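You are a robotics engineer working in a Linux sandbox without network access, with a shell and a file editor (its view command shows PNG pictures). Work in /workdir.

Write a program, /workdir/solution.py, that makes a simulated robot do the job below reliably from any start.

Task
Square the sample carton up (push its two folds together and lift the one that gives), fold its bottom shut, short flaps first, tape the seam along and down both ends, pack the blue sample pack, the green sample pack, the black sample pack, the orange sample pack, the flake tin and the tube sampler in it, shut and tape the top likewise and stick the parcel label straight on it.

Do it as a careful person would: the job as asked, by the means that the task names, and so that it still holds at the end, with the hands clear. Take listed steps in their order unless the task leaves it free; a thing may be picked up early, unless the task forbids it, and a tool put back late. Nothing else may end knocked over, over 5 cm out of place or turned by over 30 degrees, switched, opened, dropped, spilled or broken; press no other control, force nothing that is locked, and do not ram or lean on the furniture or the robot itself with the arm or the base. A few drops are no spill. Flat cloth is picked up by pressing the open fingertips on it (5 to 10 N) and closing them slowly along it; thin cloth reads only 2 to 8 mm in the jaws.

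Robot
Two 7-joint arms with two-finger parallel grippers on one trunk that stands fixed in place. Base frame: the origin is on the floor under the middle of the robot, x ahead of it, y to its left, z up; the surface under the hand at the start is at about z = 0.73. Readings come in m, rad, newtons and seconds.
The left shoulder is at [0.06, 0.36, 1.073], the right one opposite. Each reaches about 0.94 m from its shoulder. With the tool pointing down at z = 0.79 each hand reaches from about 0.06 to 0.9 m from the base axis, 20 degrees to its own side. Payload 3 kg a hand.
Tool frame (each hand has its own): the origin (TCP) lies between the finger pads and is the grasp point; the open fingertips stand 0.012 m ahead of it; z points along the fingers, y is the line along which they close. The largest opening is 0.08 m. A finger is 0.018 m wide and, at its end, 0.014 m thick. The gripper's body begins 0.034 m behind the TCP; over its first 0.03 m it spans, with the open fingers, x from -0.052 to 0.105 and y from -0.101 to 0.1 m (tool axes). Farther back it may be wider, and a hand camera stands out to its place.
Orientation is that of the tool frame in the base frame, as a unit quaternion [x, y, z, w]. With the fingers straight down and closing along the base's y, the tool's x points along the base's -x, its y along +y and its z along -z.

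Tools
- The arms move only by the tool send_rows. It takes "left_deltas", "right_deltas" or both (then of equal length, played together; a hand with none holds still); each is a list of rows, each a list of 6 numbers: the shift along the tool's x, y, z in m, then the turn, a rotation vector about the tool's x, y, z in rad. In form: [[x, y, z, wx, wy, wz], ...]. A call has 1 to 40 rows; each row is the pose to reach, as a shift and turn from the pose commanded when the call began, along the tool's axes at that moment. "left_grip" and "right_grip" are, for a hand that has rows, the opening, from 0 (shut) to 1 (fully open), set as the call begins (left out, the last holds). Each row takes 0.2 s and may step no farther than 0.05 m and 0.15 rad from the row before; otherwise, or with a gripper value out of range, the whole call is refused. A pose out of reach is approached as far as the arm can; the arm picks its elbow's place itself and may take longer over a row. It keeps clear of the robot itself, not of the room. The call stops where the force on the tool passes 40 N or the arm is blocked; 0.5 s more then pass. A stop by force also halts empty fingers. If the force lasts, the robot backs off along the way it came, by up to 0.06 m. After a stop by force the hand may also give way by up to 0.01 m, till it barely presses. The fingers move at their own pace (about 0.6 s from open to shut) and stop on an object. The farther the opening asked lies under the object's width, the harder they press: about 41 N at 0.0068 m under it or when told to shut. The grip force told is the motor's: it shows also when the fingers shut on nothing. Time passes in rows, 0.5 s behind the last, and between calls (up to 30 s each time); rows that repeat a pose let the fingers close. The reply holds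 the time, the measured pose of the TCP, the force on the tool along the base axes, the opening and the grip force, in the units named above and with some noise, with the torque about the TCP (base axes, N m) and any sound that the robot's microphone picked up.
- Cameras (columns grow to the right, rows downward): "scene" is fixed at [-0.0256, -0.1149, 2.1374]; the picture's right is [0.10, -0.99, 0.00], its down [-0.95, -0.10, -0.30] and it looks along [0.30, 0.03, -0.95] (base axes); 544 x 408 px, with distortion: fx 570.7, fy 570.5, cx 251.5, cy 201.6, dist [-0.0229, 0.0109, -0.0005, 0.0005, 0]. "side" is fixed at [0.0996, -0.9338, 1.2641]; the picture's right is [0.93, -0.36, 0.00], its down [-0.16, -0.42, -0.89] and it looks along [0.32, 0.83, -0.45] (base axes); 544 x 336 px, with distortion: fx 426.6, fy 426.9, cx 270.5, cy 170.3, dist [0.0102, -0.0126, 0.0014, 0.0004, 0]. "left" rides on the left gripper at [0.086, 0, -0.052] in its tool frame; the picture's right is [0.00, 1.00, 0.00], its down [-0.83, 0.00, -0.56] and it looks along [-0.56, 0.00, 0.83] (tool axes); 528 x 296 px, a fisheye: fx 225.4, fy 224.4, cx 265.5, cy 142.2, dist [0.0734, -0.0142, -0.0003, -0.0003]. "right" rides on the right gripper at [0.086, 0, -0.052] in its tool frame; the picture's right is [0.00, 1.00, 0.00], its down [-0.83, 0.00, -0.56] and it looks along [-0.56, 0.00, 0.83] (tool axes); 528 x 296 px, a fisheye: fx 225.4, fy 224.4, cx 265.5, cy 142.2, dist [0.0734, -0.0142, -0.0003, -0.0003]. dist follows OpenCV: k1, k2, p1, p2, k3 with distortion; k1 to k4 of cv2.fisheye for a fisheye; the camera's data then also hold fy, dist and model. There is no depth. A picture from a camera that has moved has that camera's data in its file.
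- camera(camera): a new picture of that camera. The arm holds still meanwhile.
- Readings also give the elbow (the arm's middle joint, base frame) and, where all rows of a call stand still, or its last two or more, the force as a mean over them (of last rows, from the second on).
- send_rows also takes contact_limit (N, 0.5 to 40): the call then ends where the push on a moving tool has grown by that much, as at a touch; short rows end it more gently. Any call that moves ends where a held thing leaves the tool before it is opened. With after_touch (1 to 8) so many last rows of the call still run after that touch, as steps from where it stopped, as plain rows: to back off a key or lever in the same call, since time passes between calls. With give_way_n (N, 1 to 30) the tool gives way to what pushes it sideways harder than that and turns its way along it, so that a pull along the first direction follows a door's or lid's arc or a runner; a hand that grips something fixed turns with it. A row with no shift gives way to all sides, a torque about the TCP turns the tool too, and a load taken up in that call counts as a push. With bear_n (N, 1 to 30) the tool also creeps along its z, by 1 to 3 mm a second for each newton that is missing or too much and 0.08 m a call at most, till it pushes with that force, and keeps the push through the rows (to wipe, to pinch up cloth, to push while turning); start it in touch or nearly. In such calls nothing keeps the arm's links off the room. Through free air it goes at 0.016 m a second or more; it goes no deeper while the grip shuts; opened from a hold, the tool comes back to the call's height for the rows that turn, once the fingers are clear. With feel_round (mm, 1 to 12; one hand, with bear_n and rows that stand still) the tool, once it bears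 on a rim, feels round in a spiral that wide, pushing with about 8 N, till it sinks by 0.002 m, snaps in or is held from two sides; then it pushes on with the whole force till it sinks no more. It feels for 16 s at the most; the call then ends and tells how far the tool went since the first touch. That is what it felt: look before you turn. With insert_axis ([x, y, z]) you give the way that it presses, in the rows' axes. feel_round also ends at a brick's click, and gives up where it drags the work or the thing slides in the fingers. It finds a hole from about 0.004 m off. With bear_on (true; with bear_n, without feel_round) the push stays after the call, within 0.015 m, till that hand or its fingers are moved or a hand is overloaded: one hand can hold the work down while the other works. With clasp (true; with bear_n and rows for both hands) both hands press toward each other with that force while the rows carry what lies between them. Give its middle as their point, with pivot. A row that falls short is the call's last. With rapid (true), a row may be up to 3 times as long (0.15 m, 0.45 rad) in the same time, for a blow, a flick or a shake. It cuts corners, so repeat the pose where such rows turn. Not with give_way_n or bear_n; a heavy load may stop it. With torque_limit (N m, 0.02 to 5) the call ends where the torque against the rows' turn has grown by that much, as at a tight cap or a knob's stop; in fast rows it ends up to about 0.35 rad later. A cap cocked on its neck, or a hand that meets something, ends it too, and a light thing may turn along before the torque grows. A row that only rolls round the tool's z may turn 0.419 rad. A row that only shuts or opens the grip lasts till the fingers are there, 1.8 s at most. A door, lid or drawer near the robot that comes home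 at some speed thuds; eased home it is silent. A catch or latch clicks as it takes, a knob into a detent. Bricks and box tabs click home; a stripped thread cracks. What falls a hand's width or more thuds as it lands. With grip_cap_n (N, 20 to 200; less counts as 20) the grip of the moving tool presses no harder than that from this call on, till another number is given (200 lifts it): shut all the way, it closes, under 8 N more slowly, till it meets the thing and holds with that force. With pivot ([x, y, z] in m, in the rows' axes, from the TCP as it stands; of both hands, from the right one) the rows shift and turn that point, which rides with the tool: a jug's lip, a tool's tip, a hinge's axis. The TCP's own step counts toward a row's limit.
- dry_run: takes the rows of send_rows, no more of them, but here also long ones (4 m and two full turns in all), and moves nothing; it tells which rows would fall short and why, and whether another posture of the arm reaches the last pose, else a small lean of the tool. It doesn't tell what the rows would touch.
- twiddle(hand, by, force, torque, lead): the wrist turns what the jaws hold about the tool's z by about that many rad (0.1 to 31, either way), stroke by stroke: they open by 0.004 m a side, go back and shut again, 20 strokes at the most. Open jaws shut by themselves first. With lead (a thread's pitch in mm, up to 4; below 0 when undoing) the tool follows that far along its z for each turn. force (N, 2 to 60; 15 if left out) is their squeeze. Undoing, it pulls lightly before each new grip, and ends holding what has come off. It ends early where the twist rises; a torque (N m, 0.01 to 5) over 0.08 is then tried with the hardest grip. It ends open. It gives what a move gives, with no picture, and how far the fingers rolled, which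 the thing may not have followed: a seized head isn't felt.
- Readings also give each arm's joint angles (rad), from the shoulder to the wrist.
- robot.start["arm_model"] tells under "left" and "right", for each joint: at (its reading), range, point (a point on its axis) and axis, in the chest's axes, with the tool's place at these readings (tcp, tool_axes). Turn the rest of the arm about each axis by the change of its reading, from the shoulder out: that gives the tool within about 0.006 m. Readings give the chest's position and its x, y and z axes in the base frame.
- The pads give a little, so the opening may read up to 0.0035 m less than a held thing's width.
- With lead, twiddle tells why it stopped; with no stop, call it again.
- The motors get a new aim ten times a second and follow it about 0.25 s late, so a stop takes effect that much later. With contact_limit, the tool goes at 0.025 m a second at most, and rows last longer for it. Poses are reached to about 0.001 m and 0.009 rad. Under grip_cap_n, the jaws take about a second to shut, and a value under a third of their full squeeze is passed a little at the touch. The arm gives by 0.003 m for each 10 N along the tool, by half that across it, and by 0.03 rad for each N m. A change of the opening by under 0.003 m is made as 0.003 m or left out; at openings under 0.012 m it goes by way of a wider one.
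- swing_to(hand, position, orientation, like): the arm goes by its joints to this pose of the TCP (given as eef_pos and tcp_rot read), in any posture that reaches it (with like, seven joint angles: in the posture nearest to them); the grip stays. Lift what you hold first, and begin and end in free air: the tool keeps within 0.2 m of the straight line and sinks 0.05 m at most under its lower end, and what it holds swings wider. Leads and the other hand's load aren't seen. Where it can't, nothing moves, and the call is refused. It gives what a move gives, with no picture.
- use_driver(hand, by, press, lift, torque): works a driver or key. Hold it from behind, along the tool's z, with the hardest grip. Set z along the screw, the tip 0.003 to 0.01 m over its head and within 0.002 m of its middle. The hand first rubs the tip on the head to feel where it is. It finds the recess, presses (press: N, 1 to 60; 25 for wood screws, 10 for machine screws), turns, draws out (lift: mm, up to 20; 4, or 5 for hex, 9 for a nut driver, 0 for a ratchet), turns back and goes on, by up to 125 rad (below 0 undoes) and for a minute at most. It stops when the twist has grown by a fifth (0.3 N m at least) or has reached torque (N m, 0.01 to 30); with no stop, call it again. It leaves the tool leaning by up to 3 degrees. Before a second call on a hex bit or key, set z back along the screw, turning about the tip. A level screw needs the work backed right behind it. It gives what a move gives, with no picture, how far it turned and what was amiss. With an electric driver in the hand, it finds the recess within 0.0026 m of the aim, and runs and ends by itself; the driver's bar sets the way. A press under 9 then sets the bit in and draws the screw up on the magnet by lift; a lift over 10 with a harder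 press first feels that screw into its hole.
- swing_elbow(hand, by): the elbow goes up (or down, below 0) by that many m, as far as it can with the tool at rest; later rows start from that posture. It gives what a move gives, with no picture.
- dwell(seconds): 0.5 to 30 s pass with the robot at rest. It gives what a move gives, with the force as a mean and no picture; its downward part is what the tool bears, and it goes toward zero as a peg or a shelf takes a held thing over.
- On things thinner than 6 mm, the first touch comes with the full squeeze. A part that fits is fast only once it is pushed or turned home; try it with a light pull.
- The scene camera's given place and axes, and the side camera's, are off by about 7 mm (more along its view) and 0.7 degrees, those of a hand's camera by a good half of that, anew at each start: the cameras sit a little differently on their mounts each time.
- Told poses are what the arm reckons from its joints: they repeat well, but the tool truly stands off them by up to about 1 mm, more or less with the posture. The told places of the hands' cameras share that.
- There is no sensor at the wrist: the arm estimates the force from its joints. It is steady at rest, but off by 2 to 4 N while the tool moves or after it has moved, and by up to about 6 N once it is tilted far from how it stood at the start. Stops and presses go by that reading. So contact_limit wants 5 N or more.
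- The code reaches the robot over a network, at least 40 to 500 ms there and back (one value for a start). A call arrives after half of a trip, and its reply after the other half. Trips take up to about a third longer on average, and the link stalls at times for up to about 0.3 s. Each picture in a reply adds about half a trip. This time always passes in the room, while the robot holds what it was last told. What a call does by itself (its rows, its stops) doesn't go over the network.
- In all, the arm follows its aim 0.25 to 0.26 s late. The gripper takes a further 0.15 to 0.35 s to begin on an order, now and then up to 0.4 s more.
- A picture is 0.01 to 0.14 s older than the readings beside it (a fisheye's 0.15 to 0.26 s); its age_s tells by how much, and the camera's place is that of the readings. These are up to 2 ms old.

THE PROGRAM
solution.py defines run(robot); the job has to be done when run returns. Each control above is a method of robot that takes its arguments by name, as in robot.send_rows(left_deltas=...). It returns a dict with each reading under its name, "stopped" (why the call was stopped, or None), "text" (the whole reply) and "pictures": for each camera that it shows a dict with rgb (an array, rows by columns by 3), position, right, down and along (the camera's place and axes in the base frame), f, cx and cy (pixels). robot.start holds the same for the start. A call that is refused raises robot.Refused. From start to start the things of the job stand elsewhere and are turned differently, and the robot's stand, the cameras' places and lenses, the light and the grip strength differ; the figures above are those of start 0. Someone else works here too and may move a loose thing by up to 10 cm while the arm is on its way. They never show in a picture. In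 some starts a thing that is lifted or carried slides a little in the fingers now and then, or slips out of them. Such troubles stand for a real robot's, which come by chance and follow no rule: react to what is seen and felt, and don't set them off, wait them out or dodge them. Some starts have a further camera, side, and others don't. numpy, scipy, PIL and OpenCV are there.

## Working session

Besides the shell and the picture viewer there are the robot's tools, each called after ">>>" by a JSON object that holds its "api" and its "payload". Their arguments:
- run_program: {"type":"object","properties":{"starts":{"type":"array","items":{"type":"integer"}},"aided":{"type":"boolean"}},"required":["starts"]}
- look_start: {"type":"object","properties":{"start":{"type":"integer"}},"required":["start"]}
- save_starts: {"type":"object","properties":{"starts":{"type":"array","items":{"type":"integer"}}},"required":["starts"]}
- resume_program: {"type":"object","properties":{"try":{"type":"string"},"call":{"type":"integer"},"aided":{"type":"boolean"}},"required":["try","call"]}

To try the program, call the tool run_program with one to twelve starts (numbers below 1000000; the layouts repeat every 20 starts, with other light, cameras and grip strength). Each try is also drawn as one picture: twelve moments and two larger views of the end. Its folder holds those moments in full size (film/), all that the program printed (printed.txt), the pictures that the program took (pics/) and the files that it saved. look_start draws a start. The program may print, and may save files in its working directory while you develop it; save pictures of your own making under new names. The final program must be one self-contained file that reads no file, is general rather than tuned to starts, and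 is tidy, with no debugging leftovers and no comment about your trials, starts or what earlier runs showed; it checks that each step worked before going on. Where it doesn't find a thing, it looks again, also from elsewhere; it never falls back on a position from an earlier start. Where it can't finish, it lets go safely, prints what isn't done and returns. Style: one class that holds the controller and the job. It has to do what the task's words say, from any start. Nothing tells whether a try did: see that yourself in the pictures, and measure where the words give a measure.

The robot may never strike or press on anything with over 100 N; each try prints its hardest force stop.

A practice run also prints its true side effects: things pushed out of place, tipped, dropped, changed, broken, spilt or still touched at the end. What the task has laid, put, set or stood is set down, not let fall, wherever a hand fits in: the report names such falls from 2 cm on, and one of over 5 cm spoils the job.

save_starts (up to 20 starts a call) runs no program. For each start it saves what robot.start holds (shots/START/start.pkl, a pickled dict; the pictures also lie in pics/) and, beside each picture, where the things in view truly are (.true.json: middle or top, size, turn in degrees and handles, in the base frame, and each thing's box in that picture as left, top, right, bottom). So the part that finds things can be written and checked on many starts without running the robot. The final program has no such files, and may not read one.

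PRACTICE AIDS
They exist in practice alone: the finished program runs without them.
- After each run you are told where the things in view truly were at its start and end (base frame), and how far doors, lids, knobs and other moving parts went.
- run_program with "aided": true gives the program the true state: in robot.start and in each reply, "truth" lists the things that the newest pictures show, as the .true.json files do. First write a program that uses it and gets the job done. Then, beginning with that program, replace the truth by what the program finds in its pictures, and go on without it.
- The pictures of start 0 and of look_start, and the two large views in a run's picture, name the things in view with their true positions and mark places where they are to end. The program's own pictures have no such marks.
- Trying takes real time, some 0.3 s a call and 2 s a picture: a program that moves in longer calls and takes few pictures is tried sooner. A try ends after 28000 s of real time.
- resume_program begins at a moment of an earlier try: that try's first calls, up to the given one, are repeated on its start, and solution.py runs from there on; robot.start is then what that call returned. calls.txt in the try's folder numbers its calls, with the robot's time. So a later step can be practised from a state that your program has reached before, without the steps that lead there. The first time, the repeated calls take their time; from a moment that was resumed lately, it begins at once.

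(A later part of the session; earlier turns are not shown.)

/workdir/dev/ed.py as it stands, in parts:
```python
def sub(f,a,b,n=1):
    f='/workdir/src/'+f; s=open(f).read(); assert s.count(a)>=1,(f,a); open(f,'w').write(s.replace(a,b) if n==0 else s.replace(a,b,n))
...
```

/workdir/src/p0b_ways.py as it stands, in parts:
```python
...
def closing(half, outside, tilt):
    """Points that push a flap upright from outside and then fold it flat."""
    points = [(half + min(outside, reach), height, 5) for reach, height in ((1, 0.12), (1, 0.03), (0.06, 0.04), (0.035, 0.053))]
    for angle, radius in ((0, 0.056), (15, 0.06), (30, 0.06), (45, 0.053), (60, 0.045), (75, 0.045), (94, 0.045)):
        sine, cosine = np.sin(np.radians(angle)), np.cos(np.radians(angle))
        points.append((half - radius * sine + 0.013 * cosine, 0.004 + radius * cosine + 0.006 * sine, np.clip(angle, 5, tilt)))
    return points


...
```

```bash
cd /workdir; cat src/p4b_tape.py src/p4c_pack.py src/p6_run.py
```

```text
    # ------------------------------------------------------------------ taping

    def take_gun(self):
        """Look at the tape gun from over its handle, take it and lift it."""
        for _ in range(4):
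            grip = gun_grip(self.places['gun'])
            self.approach({'right': [shifted(grip, Z * 0.13), shifted(grip, Z * 0.05)]}, 0.048)
            place = self.find_gun([self.picture('right')], self.places['gun'], 0.13)
            if place is None:
                place = self.find_gun(self.look({'right': grip[0]}, (180, 150, 210), 0, 0.45), self.places['gun'], 0.35)
            if place is None:
                continue
            self.places['gun'] = place
            self.mark_things()
            if np.linalg.norm(gun_grip(place)[0] - grip[0]) > 0.015:
                continue
            grip = gun_grip(place)
            self.move({'right': [shifted(grip, Z * 0.04), grip]}, step=0.015, rest=2)
            if abs(self.squeeze('right', 0) - 0.022) < 0.004:
                self.places.setdefault('gun home', place)
                self.held['right'], self.seat = 'gun', SEAT
                del self.things['gun']
                self.shift('right', Z * 0.05, step=0.01)
                self.shift('right', Z * 0.3, step=0.03)
                return
            self.squeeze('right', 0.048)
            self.shift('right', Z * 0.1)
        raise RuntimeError('the tape gun could not be taken')

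    def put_gun_back(self):
        grip = gun_grip(self.places['gun home'], self.seat)
        self.approach({'right': [shifted(grip, Z * 0.35), shifted(grip, Z * 0.1)]})
        self.move({'right': [shifted(grip, Z * 0.04)]}, step=0.03, rest=2)
        self.move({'right': [shifted(grip, -Z * 0.002)]}, step=0.004, contact_limit=6)
        self.release('right', 0.048)
        self.shift('right', Z * 0.13)
        self.places['gun'] = self.places.pop('gun home')
        self.mark_things()

    def lean_on(self, plan, holds):
        """The left hand goes over the carton, to come down in one of the ways that leave room for the gun. Gives the low pose."""
        def build(*hold):
            pose = plan(*hold)['left'][0]
            return {'left': [shifted(pose, Z * 0.1), pose]}

        return self.begin(build, self.rank(plan, holds), 0.078, ('right',))['left'][1]

    def hold_shut(self, low, angles):
        """The left fingers follow the long flaps down through these angles: fingers that slid on them would drag the carton."""
        for angle in np.radians(angles):
            width = WIDTH - 2 * (0.068 * np.sin(angle) - CARD * np.cos(angle))
            self.move({'left': [shifted(low, Z * (0.068 * np.cos(angle) - 0.002))]}, width, 0.015)
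        self.bear('left', 22)

    def see_seam(self):
        """Tell from the left hand's picture, as it holds the flaps shut, just where the carton and its seam are."""
        views = [self.picture('left')]
        self.expect(slice(4, 8), 90)
        self.carton = self.fit(views, self.brown, carton_shape, self.carton, (0.01, 0.01, 4) + (1e-6,) * 6, (24, 16, 10, 6, 4, 3, 2))[0]
        rim, along, across = self.carton_axes()
        ends, part = np.array(list(product(np.arange(-0.015, 0.0151, 0.0005), repeat=2))), np.linspace(0, 1, 45)[:, None]
        lines = rim + Z * CARD + along * (part - 0.5) * 0.21 + across * (ends @ np.c_[1 - part, part].T)[..., None]
        light = self.values_at(views, lambda view: view['light'] - cv2.blur(view['light'], (9, 9)), lines)[0].mean(1)
        near, far = ends[light.argmin()]
        self.note('seam', self.carton, near, far, light.min())
        if light.min() < -0.06:
            self.carton[:3] += (*across[:2] * (near + far) / 2, np.degrees((far - near) / 0.21))
        self.note('seam', self.carton)

    def stand_back(self, across):
        self.move({'left': [shifted(self.aim['left'], Z * 0.03), shifted(self.aim['left'], Z * 0.08 + across * 0.08)]})
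        self.park('left')

    def roll(self, points, step=0.006, leg=None, sound='rip'):
        """Take the gun through points of its stroke. A leg of the taping counts as done once its sound is heard."""
        rim, along, _ = self.carton_axes()
        self.sounds = ''
        self.move({'right': stroke(rim, along, points, self.seat)}, step=step, turn=0.04)
        if sound in self.sounds:
            self.untaped.discard(leg)
        return sound in self.sounds

    def feel_roller(self):
        """Touch a flap beside the seam with the roller, to learn how far it stands out of the hand."""
        rim, along, across = self.carton_axes()
        high, low = stroke(rim - across * 0.045, along, [(0.095, 0.034, 80), (0.095, -0.006, 80)], self.seat)
        self.move({'right': [shifted(high, Z * 0.03), high]}, step=0.02, rest=3)
        free = self.force('right')[2]
        if not self.move({'right': [low]}, step=0.002, contact_limit=6):
            raise RuntimeError('the roller did not meet the carton')
        height = self.pose('right')[0][2] - low[0][2] - 0.006 + (self.force('right')[2] - free) * 0.00005
        self.note('roller', height - CARD - 0.0125)
        self.seat = shifted(self.seat, X * (CARD + 0.0125 - height))
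        self.roll([(0.12, 0.04, 85), (0.15, 0.03, 88)], 0.02)

    def tape_seam(self):
        """Run the tape up the far end, along the seam and down the near end while the left hand steadies the carton."""
        if not self.is_at(self.station, 0.03):
            self.fold_long_flaps()
        self.park('left')
        self.take_gun()
        self.see_carton()
        rim, along, across = self.carton_axes()
        self.park('left')
        self.approach({'right': stroke(rim, along, FAR_END[:2] + SEAM + NEAR_END[-1:])})
        low = self.lean_on(partial(far_end_plan, rim, along), FAR_END_HOLDS)
        self.confirm_carton(['left'])
        self.hold_shut(low, range(40, 90, 8))
        self.see_seam()
        self.feel_roller()
        self.roll(FAR_END[1:2], 0.025)
        self.roll(FAR_END[2:3], 0.004, 'far end')
        self.roll(FAR_END[3:4], 0.006, 'far end')
        if 'far end' in self.untaped:
            raise RuntimeError('the tape did not take at the far end')
        self.roll(FAR_END[4:7], 0.003)
        self.roll(FAR_END[7:])
        self.stand_back(across)
        self.roll(SEAM, 0.006, 'seam')
        self.hold_shut(self.lean_on(partial(near_end_plan, *self.carton_axes()[:2]), NEAR_END_HOLDS), (60, 88))
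        self.roll(NEAR_END[:2], 0.003)
        self.roll(NEAR_END[2:4], 0.003)
        self.roll(NEAR_END[4:5], 0.003)
        self.roll(NEAR_END[5:], 0.006, 'near end')
        for point in CUT:
            if self.roll([point], 0.006, 'cut', 'snap'):
                break
        self.roll([(-0.16, -0.05, 48)], 0.01)
        self.roll([(-0.16, 0.1, 55)], 0.025)
        self.stand_back(across)
        self.put_gun_back()
        self.see_carton()

    def sees_tape(self):
        """Whether the last views show the tape along the seam: where it does not gleam, it is less blue than the card."""
        rim, along, across = self.carton_axes()
        grid = rim + Z * CARD + along * np.linspace(-0.1, 0.1, 21)[:, None, None] + across * vec(-0.05, -0.01, 0.01, 0.05)[:, None]
        tints = [self.sample(view['hue'][..., 1], self.project(view, grid)) @ (0.5, -0.5, -0.5, 0.5) for view in self.views]
        self.note('tape', np.max(tints, 0).round(2))
        return np.percentile(np.max(tints, 0), 70) > 0.15

    def is_taped(self):
        return not self.untaped and self.sees_tape()

    # ------------------------------------------------------------------ turning over

    def turn_over(self):
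        """Slide the carton round till its long walls face the hands, clasp it between them and roll it over."""
        place = self.choose_place(turning_stages, (0, -10, 10))
        if not self.is_at(place, 0.03):
            self.work_astride(SHORT, TOP_HOLD, 0.5, [(0.1, 0.1, 15)], goal=place)
        rim, _, across = self.carton_axes()
        plan = turn_over_plan(rim - Z * HIGH_RIM, across * np.sign(across[1]))
        self.approach({hand: [shifted(way[0], Z * 0.15), *way] for hand, way in plan.items()}, 0.056)
        self.move(portion(plan, 0, 2), step=0.02)
        self.move(portion(plan, 2, 3), step=0.004, rest=10, bear_n=10, clasp=True)
        self.move(portion(plan, 3, 4), step=0.006, bear_n=10, clasp=True)
        self.move(portion(plan, 4, 10), step=0.015, turn=0.08, bear_n=10, clasp=True)
        self.move(portion(plan, 10, -2), step=0.015, turn=0.08, bear_n=10, clasp=True)
        self.move(portion(plan, -2, -1), step=0.005, rest=1, bear_n=10, clasp=True)
        self.move(portion(plan, -1), step=0.01)
        self.move({hand: [shifted(way[-1], Z * 0.2)] for hand, way in plan.items()})
        self.see_carton()
        if not self.sees_tape():
            self.carton[4:] = 0, 0, 0, 0, LOW_RIM
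            self.untaped = set(LEGS)

    # ------------------------------------------------------------------ packing

    def open_for_packing(self):
        """Spread the top flaps, at a place where the long ones do not hang over the goods."""
        self.spread_flaps(LONG, self.choose_place(packing_stages, range(15, 65, 10), 0.35))

    def see_goods(self, items, around, distance=0.33):
        """Look down on a place and find goods there."""
        views = self.look({'left': vec(*around[:2], TABLE)}, (110, 145, 180), -30, distance)
        for item in items:
            self.goods[item[0]] = self.find_goods(views, item, around, 0.75 * distance)

    def grip_gently(self, width, press):
        """The goods crush in a full grip, or when the jaws meet them at speed: close on them in small steps."""
        for spare in (0.0064, 0.0032, 0):
            self.squeeze('left', width - press + spare)
        return self.reading['left_grip_force'] > 1.5

    def take_goods(self, index):
        """Look at one of the goods from over it, take it and lift it."""
        def grip(turn, *heights):
            x, y, yaw, level = self.goods[name]
            return {'left': gripping(vec(x, y, level + size[2]), heading(yaw + turn), heights)}

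        name, size, *_, press = item = GOODS[index]
        self.park('right')
        if not self.goods:
            self.see_goods(GOODS[::-1], self.places['board'])
        for attempt in range(7):
            known = self.goods[name]
            if known is None:
                self.see_goods([item], self.places['board'] - Y * 0.07 * attempt, 0.33 + 0.02 * attempt)
                continue
            turns = sorted((0, 180), key=lambda turn: abs(wrap(known[2] + turn - 135)))
            turn, = self.rank(lambda turn: grip(turn, 0.12, -BITE, 0.21), zip(turns), enough=0.3)[0]
            self.approach(grip(turn, 0.12, -BITE, 0.21), 0.08)
            place = self.goods[name] = self.find_goods([self.picture('left')], item, known, 0.12)
            if place is None:
                continue
            place[2] = known[2] + wrap(place[2] - known[2], 180)
            if np.linalg.norm(place[:2] - known[:2]) > 0.025 or abs(place[2] - known[2]) > 15:
                continue
            self.move(grip(turn, 0.02), size[1] + 0.018, 0.03, rest=1)
            if not self.move(grip(turn, -BITE), step=0.005, contact_limit=8) and self.grip_gently(size[1], press):
                self.held['left'], way, self.goods[name] = name, grip(turn, 0.01, 0.21), None
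                self.move(portion(way, 0, 1), step=0.008)
                self.move(portion(way, 1), step=0.03)
                return
            self.squeeze('left', size[1] + 0.018)
            self.shift('left', Z * 0.1)
        raise RuntimeError(f'the {name} could not be taken')

    def over_stack(self, index):
        """Bring the left hand over a stack and make sure of the carton's place. Gives the way down."""
        def way():
            rim, along, _ = self.carton_axes()
            return packing_way(rim - Z * LOW_RIM, along, index)

        self.approach({'left': way()})
        self.carton = self.former = self.confirm_carton(['left'])
        return way()

    def pack(self, index):
        """Put one of the goods on its stack."""
        if 'left' not in self.held:
            self.take_goods(index)
        way = self.over_stack(index)
        self.move({'left': way[1:2]}, step=0.03, rest=1)
        self.move({'left': way[2:]}, step=0.005, contact_limit=7)
        self.note('short', self.pose('left')[0] - way[-1][0])
        self.release('left', GOODS[index][1][1] + 0.013)
        self.move({'left': way[2::-1]}, step=0.025)

    def is_packed(self, index):
        """Look into the carton for one of the goods."""
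        if 'left' in self.held:
            return False
        self.over_stack(index)
        return self.find_goods(self.views, GOODS[index], self.carton, 0.075, TABLE + 2 * CARD + PACK[2] * (index // 2)) is not None

    # ------------------------------------------------------------------ labelling

    def take_label(self):
        """Look at the label on its feeder, pinch its free end and peel it off."""
        for attempt in range(3):
            around = vec(*self.places['label'][:2], TABLE + FEEDER)
            place = self.find_label(self.look({'right': around}, (270, 225, 180), -25, 0.22 + 0.08 * attempt), around, 0.12)
            if place is not None:
                break
        else:
            raise RuntimeError('the label was not found')
        self.places['label'] = place
        self.wrist_roll, = self.rank(partial(label_pinch, place), zip(LABEL_ROLLS), enough=0.3)[0]
        plan = label_pinch(place, self.wrist_roll)
        self.approach(plan, 0.04)
        self.move(portion(plan, 1, 2), step=0.02, rest=1)
        self.move(portion(plan, 2, 3), step=0.008, rest=1)
        self.move(portion(plan, 3, 4), step=0.005, rest=1)
        self.squeeze('right', 0)
        self.move(portion(plan, 4), step=0.008)
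        if self.find_label([self.picture('right')], place, 0.03) is not None:
            raise RuntimeError('the label was not caught')
        self.held['right'] = 'label'

    def lay_label(self):
        """Set the label's hanging end on the carton's top beside the seam, and lay the rest down after it."""
        self.park('left')
        if 'right' not in self.held:
            self.take_label()
        self.see_carton()
        self.park('left')
        rim, along, across = self.carton_axes()
        plan = self.begin(lambda end, side: label_arc(rim + Z * CARD + across * side * LABEL_ASIDE, along * end, self.wrist_roll),
                          product((1, -1), (-1, 1)))
        self.confirm_carton(['right'])
        self.move(portion(plan, 1, 2), step=0.02, rest=5)
        self.move(portion(plan, 2, 3), step=0.005, rest=2)
        self.move(portion(plan, 3, -1), step=0.008)
        self.move(portion(plan, -1), step=0.002, contact_limit=6)
        self.release('right', 0.014)
        self.shift('right', self.aim['right'][1][:, 2] * -0.07, step=0.006)
        self.see_carton()

    def label_on_carton(self):
        """Place and turn of the label in the last views of the carton, or None."""
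        return self.find_label(self.views, self.carton, 0.09, LOW_RIM + CARD, self.carton[2])

    def press_label(self):
        """Press the label down from end to end with the fingertips."""
        def build(hand, turn):
            ways = [pressing(vec(x, y, TABLE + LOW_RIM + CARD) + heading(yaw) * ahead, heading(yaw + turn), 0, 1) for ahead in (0.04, 0, -0.04)]
            return {hand: [ways[0][0]] + [way[1] for way in ways]}

        x, y, yaw = self.label_on_carton()
        (hand, way), = self.begin(build, product(HANDS[::-1], (180, 0)), 0.035).items()
        for pose in way[1:]:
            self.move({hand: [shifted(pose, Z * 0.03), pose]}, step=0.02)
            self.bear(hand, 8)
            self.shift(hand, Z * 0.035, step=0.01)
        self.see_carton()

    def is_labelled(self):
        place = self.label_on_carton()
        return place is not None and abs(wrap(place[2] - self.carton[2], 180)) < 6

    # ------------------------------------------------------------------ the job

    def steps(self):
        """Each step of the job: its name, how it is done, and how to tell that it worked."""
        def flaps_between(flaps, low, high):
            return lambda: low < self.carton[flaps].min() and self.carton[flaps].max() < high

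        return [
            ('finding the things', self.survey, lambda: self.carton is not None),
            ('squaring the carton up', self.square_up, lambda: self.carton[CORNER] > 75),
            ('standing it up', self.stand_up, lambda: len(self.carton) > RIM),
            ('spreading the long bottom flaps', lambda: self.spread_flaps(LONG, self.station), flaps_between(LONG, -135, -25)),
            ('folding the short bottom flaps', self.fold_short_flaps, flaps_between(SHORT, 45, 135)),
            ('folding the long bottom flaps', self.fold_long_flaps, flaps_between(LONG, 25, 135)),
            ('taping the bottom', self.tape_seam, self.is_taped),
            ('turning the carton over', self.turn_over, lambda: self.carton[RIM] < WALL + FLAP / 2),
            ('spreading the long top flaps', self.open_for_packing, flaps_between(LONG, -135, -25)),
            ('spreading the short top flaps', partial(self.spread_flaps, SHORT), flaps_between(SHORT, -135, -25)),
            *((f'packing the {name}', partial(self.pack, index), partial(self.is_packed, index)) for index, (name, *_) in enumerate(GOODS)),
            ('shutting the top', self.fold_top, flaps_between(LONG, 25, 135)),
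            ('taping the top', self.tape_seam, self.is_taped),
            ('laying the label on', self.lay_label, lambda: self.label_on_carton() is not None),
            ('pressing the label down straight', self.press_label, self.is_labelled)]

    def back_off(self):
        """Bring the hands clear, with the gun put back. A hand that holds nothing of the job opens."""
        self.aim = {hand: self.pose(hand) for hand in HANDS}
        for hand in HANDS:
            with suppress(*self.troubles):
                grip = None if hand in self.held else min(self.opening(hand) + 0.015, 0.08)
                self.shift(hand, Z * 0.06 - self.aim[hand][1][:, 2] * 0.02, grip=grip, step=0.012)
        for hand in HANDS:
            with suppress(*self.troubles):
                self.put_gun_back() if self.held.get(hand) == 'gun' else self.park(hand)

    def attempt(self, name, step, worked):
        """Do a step till it has worked. After a trouble, back off and look at the carton anew."""
        for _ in range(4):
            try:
                step()
            except self.troubles as trouble:
                print(f'Trouble in {name}: {trouble}')
                self.note('TROUBLE', name, trouble)
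                self.back_off()
                if self.carton is not None:
                    with suppress(*self.troubles):
                        self.see_carton()
            with suppress(*self.troubles):
                if worked():
                    return True
        return False

    def run(self):
        steps = self.steps()
        while steps and self.attempt(*steps[0]):
            del steps[0]
        self.back_off()
        print('Not done: ' + ', '.join(name for name, *_ in steps) if steps else 'The parcel is packed, taped and labelled.')
```

```bash
cd /workdir; cat dev/build.py dev/harness.py dev/x3.py dev/lg.sh dev/ed.py; ls runs | tail -12; df -h /workdir | tail -1
```

```text
#!/usr/bin/env python3
# build.py [-r TRY CALL] step step ...   (no steps: final program)
import sys,os,base64,py_compile
a=sys.argv[1:]; state=None
if a and a[0]=='-r':
    state=base64.b64encode(open('/workdir/runs/%s/state%03d.pkl'%(a[1],int(a[2])),'rb').read()).decode(); a=a[3:]
a=['job;'+'\n'+open(x[1:]).read() if x[0]=='@' else x for x in a]
src=''.join(open('/workdir/src/'+f).read() for f in sorted(os.listdir('/workdir/src')) if f.endswith('.py'))
src+=open('/workdir/dev/harness.py').read()+'\n\nMAXFAIL = '+os.environ.get('MF','3')+'\nSTEPS = %r\nSTATE = %r\n'%([s if '(' in s or s.startswith('job') else s+'()' for s in a],state)
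open('/workdir/solution.py','w').write(src); py_compile.compile('/workdir/solution.py',doraise=True)


import base64, os, sys, pickle, time, traceback
np.set_printoptions(precision=4, suppress=True, linewidth=220)


class Dev(Packer):
    count = 0
    tries = 2

    def attempt(self, name, step, worked):
        def checked():
            ok = worked()
            if not ok:
                self.note('NOT WORKED', name); Dev.misses = getattr(Dev, 'misses', 0) + 1
                if Dev.misses > MAXFAIL: raise SystemExit('too many misses')
            return ok
        return Packer.attempt(self, name, step, checked)

    def back_off(self):
        Dev.fails = getattr(Dev, 'fails', 0) + 1
        if Dev.fails > MAXFAIL: raise SystemExit('too many troubles')
        Packer.back_off(self)

    def note(self, *items):
        with open('log.txt', 'a') as f:
            print(*[round(float(i), 3) if isinstance(i, (float, np.floating)) else i for i in items], file=f)

    def call(self, control, **a):
        before = {h: (self.joints(h), self.aim[h]) for h in HANDS}
        try:
            reply = Packer.call(self, control, **a)
        except self.robot.Refused as e:
            self.note('   REFUSED', control, e)
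            raise
        self.count += 1
        if control == 'send_rows' and not reply['stopped']:
            for h in HANDS:
                if len(a.get(h + '_deltas', [])) > 3: pickle.dump((h, *before[h], a[h + '_deltas'], self.joints(h)), open('ik.pkl', 'ab'))
        f, names = sys._getframe(1), []
        while f and f.f_code.co_name not in ('run', 'attempt') and len(names) < 3:
            if f.f_code.co_name not in ('move', 'shift', '<listcomp>'): names.append(f.f_code.co_name)
            f = f.f_back
        odd = [l for l in reply.get('text', '').split('\n') if l and not l.startswith(('t:', 'left_', 'right_', 'chest', 'taken', 'right joints', 'left joints', 'truth', 'stops so far'))]
        hands = [h for h in HANDS if h + '_deltas' in a or a.get('hand') == h or abs(self.force(h)).max() > 8]
        self.note('#%d %.0fs %s %s' % (self.count, self.reading['t'], '<'.join(names), a.get('camera', '')),
                  *['%s p%s F%s o%.4f' % (h[0], self.pose(h)[0].round(4), self.force(h).round(1), self.opening(h)) for h in hands], ' / '.join(odd)[:260])
        if control == 'camera':
            self.shots = getattr(self, 'shots', []) + [dict(n=self.count, name=a['camera'], pic=reply['pictures'][a['camera']], opening={h: self.opening(h) for h in HANDS},
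                                                            truth=reply.get('truth'), mount=dict(self.mount), hue=dict(self.table_hue))]
            pickle.dump(self.shots[-1], open('shot%03d.pkl' % self.count, 'wb')); self.shots = []
        T = {t['name']: t for t in reply.get('truth') or []}
        old = getattr(self, 'ang', None); old = old if isinstance(old, dict) else {}
        ang = {''.join(w[0].upper() if w in ('bottom', 'top') else w[0] for w in n.split()[2:4]): round(t['now']) for n, t in sorted(T.items()) if 'now' in t and 'carton' in n}
        if 'sample carton' in T: ang['c'] = '%s,%s,%s' % (T['sample carton']['centre'], T['sample carton']['yaw'], T['sample carton']['tilt'])
        if 'sample carton inside' in T: ang['in'] = T['sample carton inside']['top']
        for n, t in T.items():
            if 'gun' in n and self.held.get('right') == 'gun' and control == 'camera': ang['gun'] = '%s,%s,%s,inhand%s' % (t['centre'], t['yaw'], t['tilt'], ((vec(*t['handles'][0]) - self.pose('right')[0]) @ self.pose('right')[1]).round(4))
        for t in reply.get('truth') or []:
            if t['name'] in ('sample pack', 'flake tin', 'tube sampler') and self.goods and (names[:1] == ['squeeze'] or names[:1] == ['bear']):
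                rim, al, ac = self.carton_axes(); d = vec(*t['centre']) - rim
                if np.hypot(*d[:2]) < 0.14: ang['%s%d%+d' % (t['name'][-4:], round((d[2] + 0.086) / 0.023), np.sign(d @ al))] = '%.3f,%.3f,%.3f,y%.0f,t%d' % (d @ al, d @ ac, t['centre'][2], wrap(t['yaw'] - self.carton[2], 180), t['tilt'])
            if t['name'] == 'parcel label' and t['centre'][1] > -0.45: ang['label'] = '%s,%s,%s' % (t['centre'], t['yaw'], t['tilt'])
        new = {k: v for k, v in ang.items() if old.get(k) != v and k != 'bw'}
        if new: self.note('      T', *['%s=%s' % (k, str(v).replace(' ', '')) for k, v in new.items()])
        self.ang = {**old, **ang}
        return reply


def run(robot):
    job = Dev(robot) if STATE is None else Dev.__new__(Dev)
    if STATE is not None:
        job.__dict__.update(pickle.loads(base64.b64decode(STATE)))
        job.robot = robot
        d = job.__dict__
        if 'standing' in d:
            d['carton'] = d['former'] = np.r_[d.pop('standing'), d['rim_height']]; d.pop('radii', None)
        if abs(robot.start['t'] - job.reading['t']) > 3:
            job.reading.update(robot.start); job.aim = {h: job.pose(h) for h in HANDS}
        job.troubles = (RuntimeError, robot.Refused)
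        for k, v in dict(goods={}, held={}, untaped=set(LEGS), sounds='', views=None).items(): d.setdefault(k, v)
    def save():
        state = {k: v for k, v in job.__dict__.items() if k not in ('robot', 'troubles', 'views')}
        state['reading'] = {k: v for k, v in job.reading.items() if k not in ('pictures', 'truth')}
        pickle.dump(state, open('state%03d.pkl' % job.count, 'wb'))

    todo = []
    for name in STEPS:
        if name[0].isdigit():
            a, _, b = name.rstrip('()').partition('-'); todo += list(range(int(a), int(b or a) + 1))
        else: todo.append(name)
    for name in todo:
        t0 = time.process_time(); ok = True
        title = '%d %s' % (name, job.steps()[name][0]) if isinstance(name, int) else name[:40].replace('\n', ' ')
        job.note('==== ' + title)
        try:
            if isinstance(name, int): ok = job.attempt(*job.steps()[name])
            else: exec(name if name.startswith('job') else 'job.' + name, dict(globals(), job=job))
        except BaseException:
            e = sys.exc_info(); print('CRASH', repr(e[1]), [(f.name, f.lineno) for f in traceback.extract_tb(e[2])][1:]); job.note('FAILED', repr(e[1])); ok = False
        save()
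        job.note('==== end', title, ok, 'call', job.count, 'cpu', time.process_time() - t0)
        if not ok: print('FAILED', title, 'call', job.count); break
    else: print('done: call', job.count, 't=%.0f' % job.reading['t'])
job.count=328
job.carton=job.former=vec(0.4825,-0.0625,40.3,90,-60,98,-75,106,LOW_RIM)
rim,along,across=job.carton_axes()
pts=closing(WIDTH/2,0.088,30)
for p in [*np.linspace(pts[1],pts[2],4)[1:],*np.linspace(pts[2],pts[3],8)[1:],*np.linspace(pts[3],pts[4],5)[1:]]:
    job.move({'left':beside(rim,across,[p])},rest=2)
    f=job.force('left'); job.note('   at',p,'n %.1f z %.1f'%(f@across,f[2]), 'M',job.reading['left_moment'])
    if abs(f@across)>14:
        job.picture('left'); job.call('camera',camera='side'); break
#!/bin/bash
d=$(ls -d /workdir/runs/* | tail -${1:-1} | head -1); echo $d; grep -v "picture<" $d/log.txt | sed -e "s/ o0\.0[0-9]*//g" -e 's/<<module>//' -e 's/  */ /g' | cut -c1-${2:-190}
def sub(f,a,b,n=1):
    f='/workdir/src/'+f; s=open(f).read(); assert s.count(a)>=1,(f,a); open(f,'w').write(s.replace(a,b) if n==0 else s.replace(a,b,n))
def cut(f,a,b,new):
    f='/workdir/src/'+f; s=open(f).read(); i=s.index(a); j=s.index(b,i+1) if b else len(s); open(f,'w').write(s[:i]+new+s[j:])
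061_start6
062_start6
063_start6
064_start6
065_start6
066_start6
067_start6
068_start6
069_start6
070_start6
071_start6
072_start6
/dev/vda        252G  2.3G   79G   3% /
```

```bash
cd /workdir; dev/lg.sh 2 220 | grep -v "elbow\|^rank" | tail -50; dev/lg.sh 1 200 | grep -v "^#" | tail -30
```

```text
 T bT=-75 lT=98 rT=106 pack0+1=0.056,0.002,0.748,y-1,t1 pack0-1=-0.038,0.002,0.749,y-0,t0 pack1+1=0.056,0.004,0.771,y-0,t0 pack1-1=-0.042,0.003,0.772,y1,t0 tin2+1=0.048,0.002,0.794,y-0,t1 pler2-1=-0.038,0.004,0.799,y1,t0
#328 705s fold_top l p[0.3711 0.0635 0.8774] F[-1.6 -1.2 0.9] r p[ 0.5067 -0.0943 0.8293] F[-4.9 -4.4 20.5] 
#329 707s fold_top l p[0.393 0.0379 0.8922] F[-2.4 -1.3 -1.5] stopped in row 7 (left hand): the force on the tool passed its limit at 40 N (the readings are from after the stop); the commanded pose is now the measured on
 T bT=-72 fT=-38 lT=96 rT=105 c=[0.435,-0.004,0.783],41.0,90
TROUBLE shutting the top stopped in row 7 (left hand): the force on the tool passed its limit at 40 N (the readings are from after the stop); the commanded pose is now the measured one
#330 709s back_off<back_off l p[0.3918 0.0395 0.9722] F[ 0.4 0.9 -1. ] r p[ 0.5112 -0.0973 0.8321] F[-0.9 -1.9 8.5] 
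 T fT=-49 c=[0.435,-0.004,0.782],41.0,90
#331 711s back_off<back_off r p[ 0.5165 -0.1 0.9088] F[-2.1 -3.1 2.1] 
 T bT=-61 lT=58 rT=63
#332 712s glide<rise<park l p[0.3923 0.0396 1.0799] F[-0.7 -0.4 -0.5] 
#333 716s glide<park<back_off l p[0.4209 0.5 1.1 ] F[-0.5 -1.1 0.4] 
#335 719s glide<rise<park r p[ 0.5173 -0.0998 1.0775] F[ 0.4 -1.8 0.5] 
#336 723s glide<park<back_off r p[ 0.42 -0.4999 1.0997] F[-0.5 -0.7 1.4] 
#337 727s glide<begin<look l p[0.418 0.0464 1.0541] F[ 0. -1.3 -0.6] r p[ 0.4169 -0.1747 1.0556] F[-0.6 -1.6 2. ] 
 T in=[0.489,-0.065,0.738]
carton [ 0.4818 -0.0586 43.2021 86.1655 64.1748 55. 68.2141 53.1943 0.104 ] 0.22 [ 0.482 -0.059 43.2475 86.6163 45.8937 55. 80.0508 52.2577 0.104 ] 0.231
carton [ 0.4876 -0.0662 40.7311 90.0882 -61.8016 55. -52.1306 55. 0.104 ] 0.619
NOT WORKED shutting the top
#341 733s glide<approach<work_astride l p[ 0.4487 -0.0219 0.9559] F[ 0.7 -1.4 -0.9] r p[ 0.5256 -0.1112 0.9543] F[-0.5 -3.1 -0.2] 
carton [ 0.4929 -0.0662 37.3556 94.394 -63.8719 55. -49.0536 55. 0.104 ] 0.37 [ 0.4929 -0.0662 37.3556 94.394 -63.8719 55. -49.0536 55. 0.104 ] 0.37
#344 735s work_astride<spread_flaps<fold_top l p[ 0.4492 -0.0212 0.9077] F[ 0.1 -0.7 -0.1] r p[ 0.5257 -0.111 0.9077] F[-0.2 -0.8 0.7] 
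#345 740s work_astride<spread_flaps<fold_top l p[0.3986 0.0364 0.8351] F[-2.1 1.5 2.9] r p[ 0.5764 -0.1698 0.8375] F[ 2.1 -3.5 4.3] 
 T bT=-101 fT=-104 lT=57
#346 741s work_astride<spread_flaps<fold_top 
 T bT=-102
#347 744s work_astride<spread_flaps<fold_top l p[0.4007 0.0343 0.9753] F[-0.3 -0.6 0.7] r p[ 0.5748 -0.1676 0.9757] F[ 0.2 -3.9 -1.8] 
 T bT=-61 fT=-61 in=[0.489,-0.066,0.738]
#348 746s glide<begin<look l p[0.4245 0.0434 1.0533] F[-0.3 0.5 -0.6] r p[ 0.4247 -0.1759 1.0542] F[ 0.4 -1.3 1.7] 
carton [ 0.4875 -0.0663 40.8719 90.0107 -61.2516 55. -65.1972 55. 0.104 ] 0.553 [ 0.4875 -0.0663 40.8719 90.0107 -61.2516 55. -65.1972 55. 0.104 ] 0.553
carton [ 0.4875 -0.0663 40.8761 90.007 -61.2624 55. -65.1619 55. 0.104 ] 0.553 [ 0.4875 -0.0663 40.8761 90.007 -61.2624 55. -65.1619 55. 0.104 ] 0.553
#351 752s glide<approach<fold_top l p[0.6409 0.0654 0.9653] F[-1.7 -0.6 0. ] r p[ 0.3332 -0.2007 0.9661] F[ 0.2 -0.3 3.5] 
carton [ 0.4878 -0.0646 40.8767 89.5062 -63.9613 65.2176 -65.0677 60.3633 0.104 ] 0.836
#354 755s fold_top l p[0.642 0.0669 0.8766] F[-0.8 0.1 -0.9] r p[ 0.3327 -0.2001 0.8757] F[-0.4 -2.2 1.7] 
#355 761s fold_top l p[ 0.5456 -0.017 0.8434] F[-2. -1.9 1.5] r p[ 0.4305 -0.1164 0.8424] F[-0.7 -1.2 5.1] 
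 T lT=94 rT=92
#356 769s fold_top 
#357 770s fold_top l p[0.5546 0.0176 0.8482] F[-0.8 -3. 7. ] 
 T rT=82 c=[0.435,-0.003,0.782],42.0,90
#358 775s fold_top r p[ 0.5042 -0.1046 0.9131] F[-0.3 -2.2 1.7] 
 T lT=58 rT=81
#359 777s fold_top r p[ 0.5136 -0.0972 0.8389] F[-4.2 -2.4 7. ] 
 T bT=-68 lT=90 rT=101 c=[0.436,-0.002,0.782],42.0,90
#360 780s bear<fold_top r p[ 0.5147 -0.0964 0.8292] F[-7.6 -3.1 19.9] 
 T bT=-75 lT=98 rT=106 c=[0.436,-0.002,0.783],42.0,90 pack0-1=-0.038,0.001,0.749,y0,t0 pack1+1=0.056,0.003,0.771,y0,t0 pack1-1=-0.042,0.001,0.772,y1,t0 tin2+1=0.049,0.002,0.794,y1,t1 pler2-1=-0.038,0.003,0.799,y1,t0
#361 786s fold_top l p[0.377 0.0611 0.8757] F[-1.2 -2.1 0.8] r p[ 0.5149 -0.0963 0.829 ] F[-6.3 -4.6 19.5] 
#362 788s fold_top l p[0.3961 0.0404 0.8935] F[ 0.3 1.2 -0.1] r p[ 0.5229 -0.1011 0.8316] F[ 1.9 -1.5 8.2] stopped in row 7 (left hand): the force on the tool passed its limit at 42 N (the readings are from after the sto
 T bT=-71 fT=-47 lT=97 rT=105 c=[0.445,-0.008,0.782],42.0,90
TROUBLE shutting the top stopped in row 7 (left hand): the force on the tool passed its limit at 42 N (the readings are from after the stop); the commanded pose is now the measured one
FAILED SystemExit('too many troubles')
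==== end 16 shutting the top False call 362 cpu 7.982
==== job; job.count=328 job.carton=job.former
 T bT=-75 fT=-58 lT=98 rT=106 c=[0.429,0.0,0.783],41.0,90 in=[0.483,-0.062,0.738]
 at [0.1587 0.0333 5. ] n 4.3 z 1.2 M [0.01, -0.14, 0.14]
 T fT=-48 c=[0.43,-0.001,0.782],41.0,90 in=[0.484,-0.062,0.738]
 at [0.1493 0.0367 5. ] n 2.8 z 0.7 M [-0.05, -0.15, 0.08]
 T fT=-39 in=[0.484,-0.063,0.738]
 at [0.14 0.04 5. ] n 6.2 z 5.4 M [0.02, -0.24, 0.23]
 T fT=-36
 at [0.1364 0.0419 5. ] n 7.6 z 4.6 M [0.05, -0.34, 0.24]
 T fT=-33
 at [0.1329 0.0437 5. ] n 2.7 z 0.8 M [0.05, -0.25, 0.07]
 T fT=-30
 at [0.1293 0.0456 5. ] n 3.0 z 2.3 M [0.09, -0.26, 0.18]
 T fT=-26
 at [0.1257 0.0474 5. ] n -0.5 z -0.8 M [0.06, 0.07, 0.04]
 T fT=-24 c=[0.43,-0.001,0.783],41.0,90
 at [0.1221 0.0493 5. ] n 2.1 z -0.8 M [-0.1, -0.01, 0.0]
 T fT=-21 in=[0.484,-0.062,0.738]
 at [0.1186 0.0511 5. ] n 0.8 z 0.0 M [-0.03, 0.04, 0.0]
 T fT=-18
 at [0.115 0.053 5. ] n 0.8 z -0.7 M [0.0, -0.08, 0.03]
 T fT=-14
 at [0.1095 0.0548 5. ] n 0.7 z -1.2 M [0.0, 0.07, 0.01]
 T fT=-10
 at [0.104 0.0565 5. ] n 1.5 z -0.9 M [-0.04, 0.06, 0.06]
 T fT=-6
 at [0.0985 0.0582 5. ] n 0.0 z 0.9 M [0.0, 0.12, 0.08]
 T fT=-2
 at [0.093 0.06 5. ] n 2.4 z 0.4 M [0.04, -0.02, 0.16]
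==== end job; job.count=328 job.carton=job.former True call 342 cpu 0.063
```

```bash
cd /workdir; python3 - <<'E'
exec(open('/workdir/dev/ed.py').read())
sub('p0b_ways.py','''    points = [(half + min(outside, reach), height, 5) for reach, height in ((1, 0.12), (1, 0.03), (0.06, 0.04), (0.035, 0.053))]
    for angle, radius in ((0, 0.056), (15, 0.06),''','''    points = [(half + outside, 0.12, 5)] + [(half + reach, np.interp(reach, (0.035, 0.06, 0.088), (0.062, 0.05, 0.03)), 5)
                                            for reach in np.minimum(outside, (0.088, 0.06, 0.035))]
    for angle, radius in ((0, 0.061), (15, 0.06),''')
E
ls runs/071_start6 | grep state; MF=1 python3 dev/build.py -r 071_start6 306 16-19 2>&1 | tail -3; grep -n "^==== " runs/071_start6/log.txt
```

```text
state271.pkl
state288.pkl
state306.pkl
state362.pkl
1:==== 13 packing the orange sample pack
28:==== end 13 packing the orange sample pack True call 271 cpu 1.026
29:==== 14 packing the flake tin
55:==== end 14 packing the flake tin True call 288 cpu 0.959
56:==== 15 packing the tube sampler
85:==== end 15 packing the tube sampler True call 306 cpu 0.944
86:==== 16 shutting the top
189:==== end 16 shutting the top False call 362 cpu 7.982
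```

>>> {"api": "resume_program", "payload": {"try": "071_start6", "call": 306, "aided": true}}

```text
start 6: the program ran to its end; ended at 977 s after 151 calls; force stops 0; side effects: none; picture: runs/073_start6/film.png
truly, at the start (base frame, m): sample carton middle [0.462, -0.043, 0.732], turned -86.0 degrees; sample pack middle [0.351, 0.16, 0.752], turned 0.0 degrees; sample carton inside top [0.417, -0.046, 0.813], turned -86.0 degrees; sample pack middle [0.439, 0.16, 0.752], turned 0.0 degrees; sample pack middle [0.527, 0.16, 0.752], turned 0.0 degrees; sample pack middle [0.615, 0.16, 0.752], turned 0.0 degrees; flake tin middle [0.402, 0.282, 0.753], turned -90.0 degrees; tube sampler middle [0.552, 0.282, 0.757], turned -90.0 degrees; parcel label middle [0.527, -0.57, 0.805], turned -89.0 degrees; sample board middle [0.482, 0.212, 0.735], turned -90.0 degrees; sample carton back top flap middle [0.564, -0.196, 0.741], turned to 0.1 degrees (shut 90.0, open 0.0); sample carton back wall middle [0.473, -0.202, 0.741], turned to 178.0 degrees (shut 90.0, open 0.0); red tape gun middle [0.509, -0.404, 0.759], turned -8.0 degrees; sample carton right wall middle [0.475, -0.237, 0.735], turned to 2.0 degrees (shut 90.0, open 0.0); muslin middle [0.663, 0.44, 0.752], its own corners [[0.67, 0.476, 0.731], [0.763, 0.472, 0.75], [0.599, 0.44, 0.772], [0.529, 0.456, 0.735]], 20% lying open; sample carton back bottom flap middle [0.382, -0.209, 0.741], turned to 0.1 degrees (shut 90.0, open 0.0)
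truly, at the end (base frame, m): sample carton middle [0.43, -0.001, 0.782], turned 39.0 degrees; sample pack middle [0.517, -0.031, 0.772], turned 39.0 degrees; flake tin middle [0.515, -0.035, 0.795], turned -141.0 degrees; parcel label middle [0.508, -0.094, 0.835], turned -51.0 degrees; sample carton left top flap middle [0.423, -0.112, 0.829], turned to 89.9 degrees (shut 90.0, open 0.0); sample carton front top flap middle [0.456, -0.032, 0.833], turned to 90.2 degrees (shut 90.0, open 0.0); sample carton back top flap middle [0.508, -0.096, 0.833], turned to 90.1 degrees (shut 90.0, open 0.0); sample carton right top flap middle [0.541, -0.016, 0.829], turned to 89.9 degrees (shut 90.0, open 0.0); sample carton left wall middle [0.391, -0.138, 0.782], turned to 89.8 degrees (shut 90.0, open 0.0); sample carton back wall middle [0.534, -0.127, 0.782], turned to 90.2 degrees (shut 90.0, open 0.0); sample carton right wall middle [0.572, 0.01, 0.782], turned to 89.8 degrees (shut 90.0, open 0.0); sample board middle [0.481, 0.218, 0.735], turned -90.0 degrees; red tape gun middle [0.511, -0.404, 0.759], turned -8.0 degrees
truly, parts that move: sample carton back top flap turns from 90 (shut) to 0 (open) degrees: 0.1 at the start, -102.9 to 90.3 on the way, 90.1 at the end; sample carton back wall turns from 90 (shut) to 0 (open) degrees: 178 at the start, 90.2 to 178 on the way, 90.2 at the end; sample carton right wall turns from 90 (shut) to 0 (open) degrees: 2 at the start, 2 to 89.8 on the way, 89.8 at the end; sample carton back bottom flap turns from 90 (shut) to 0 (open) degrees: 0.1 at the start, 0.1 to 90 on the way, 90 at the end; sample carton front top flap turns from 90 (shut) to 0 (open) degrees: -58.7 at the start, -102.8 to 90.8 on the way, 90.2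 at the end; sample carton right top flap turns from 90 (shut) to 0 (open) degrees: -52.8 at the start, -52.8 to 105.7 on the way, 89.9 at the end; sample carton left top flap turns from 90 (shut) to 0 (open) degrees: -53.4 at the start, -53.4 to 98.3 on the way, 89.9 at the end; sample carton left wall turns from 90 (shut) to 0 (open) degrees: 89.8 at the start, 89.8 to 89.8 on the way, 89.8 at the end
Trouble in taping the top: stopped in row 6 (right hand): the held thing left the tool; the commanded pose is now the measured one
done: call 457 t=977
```

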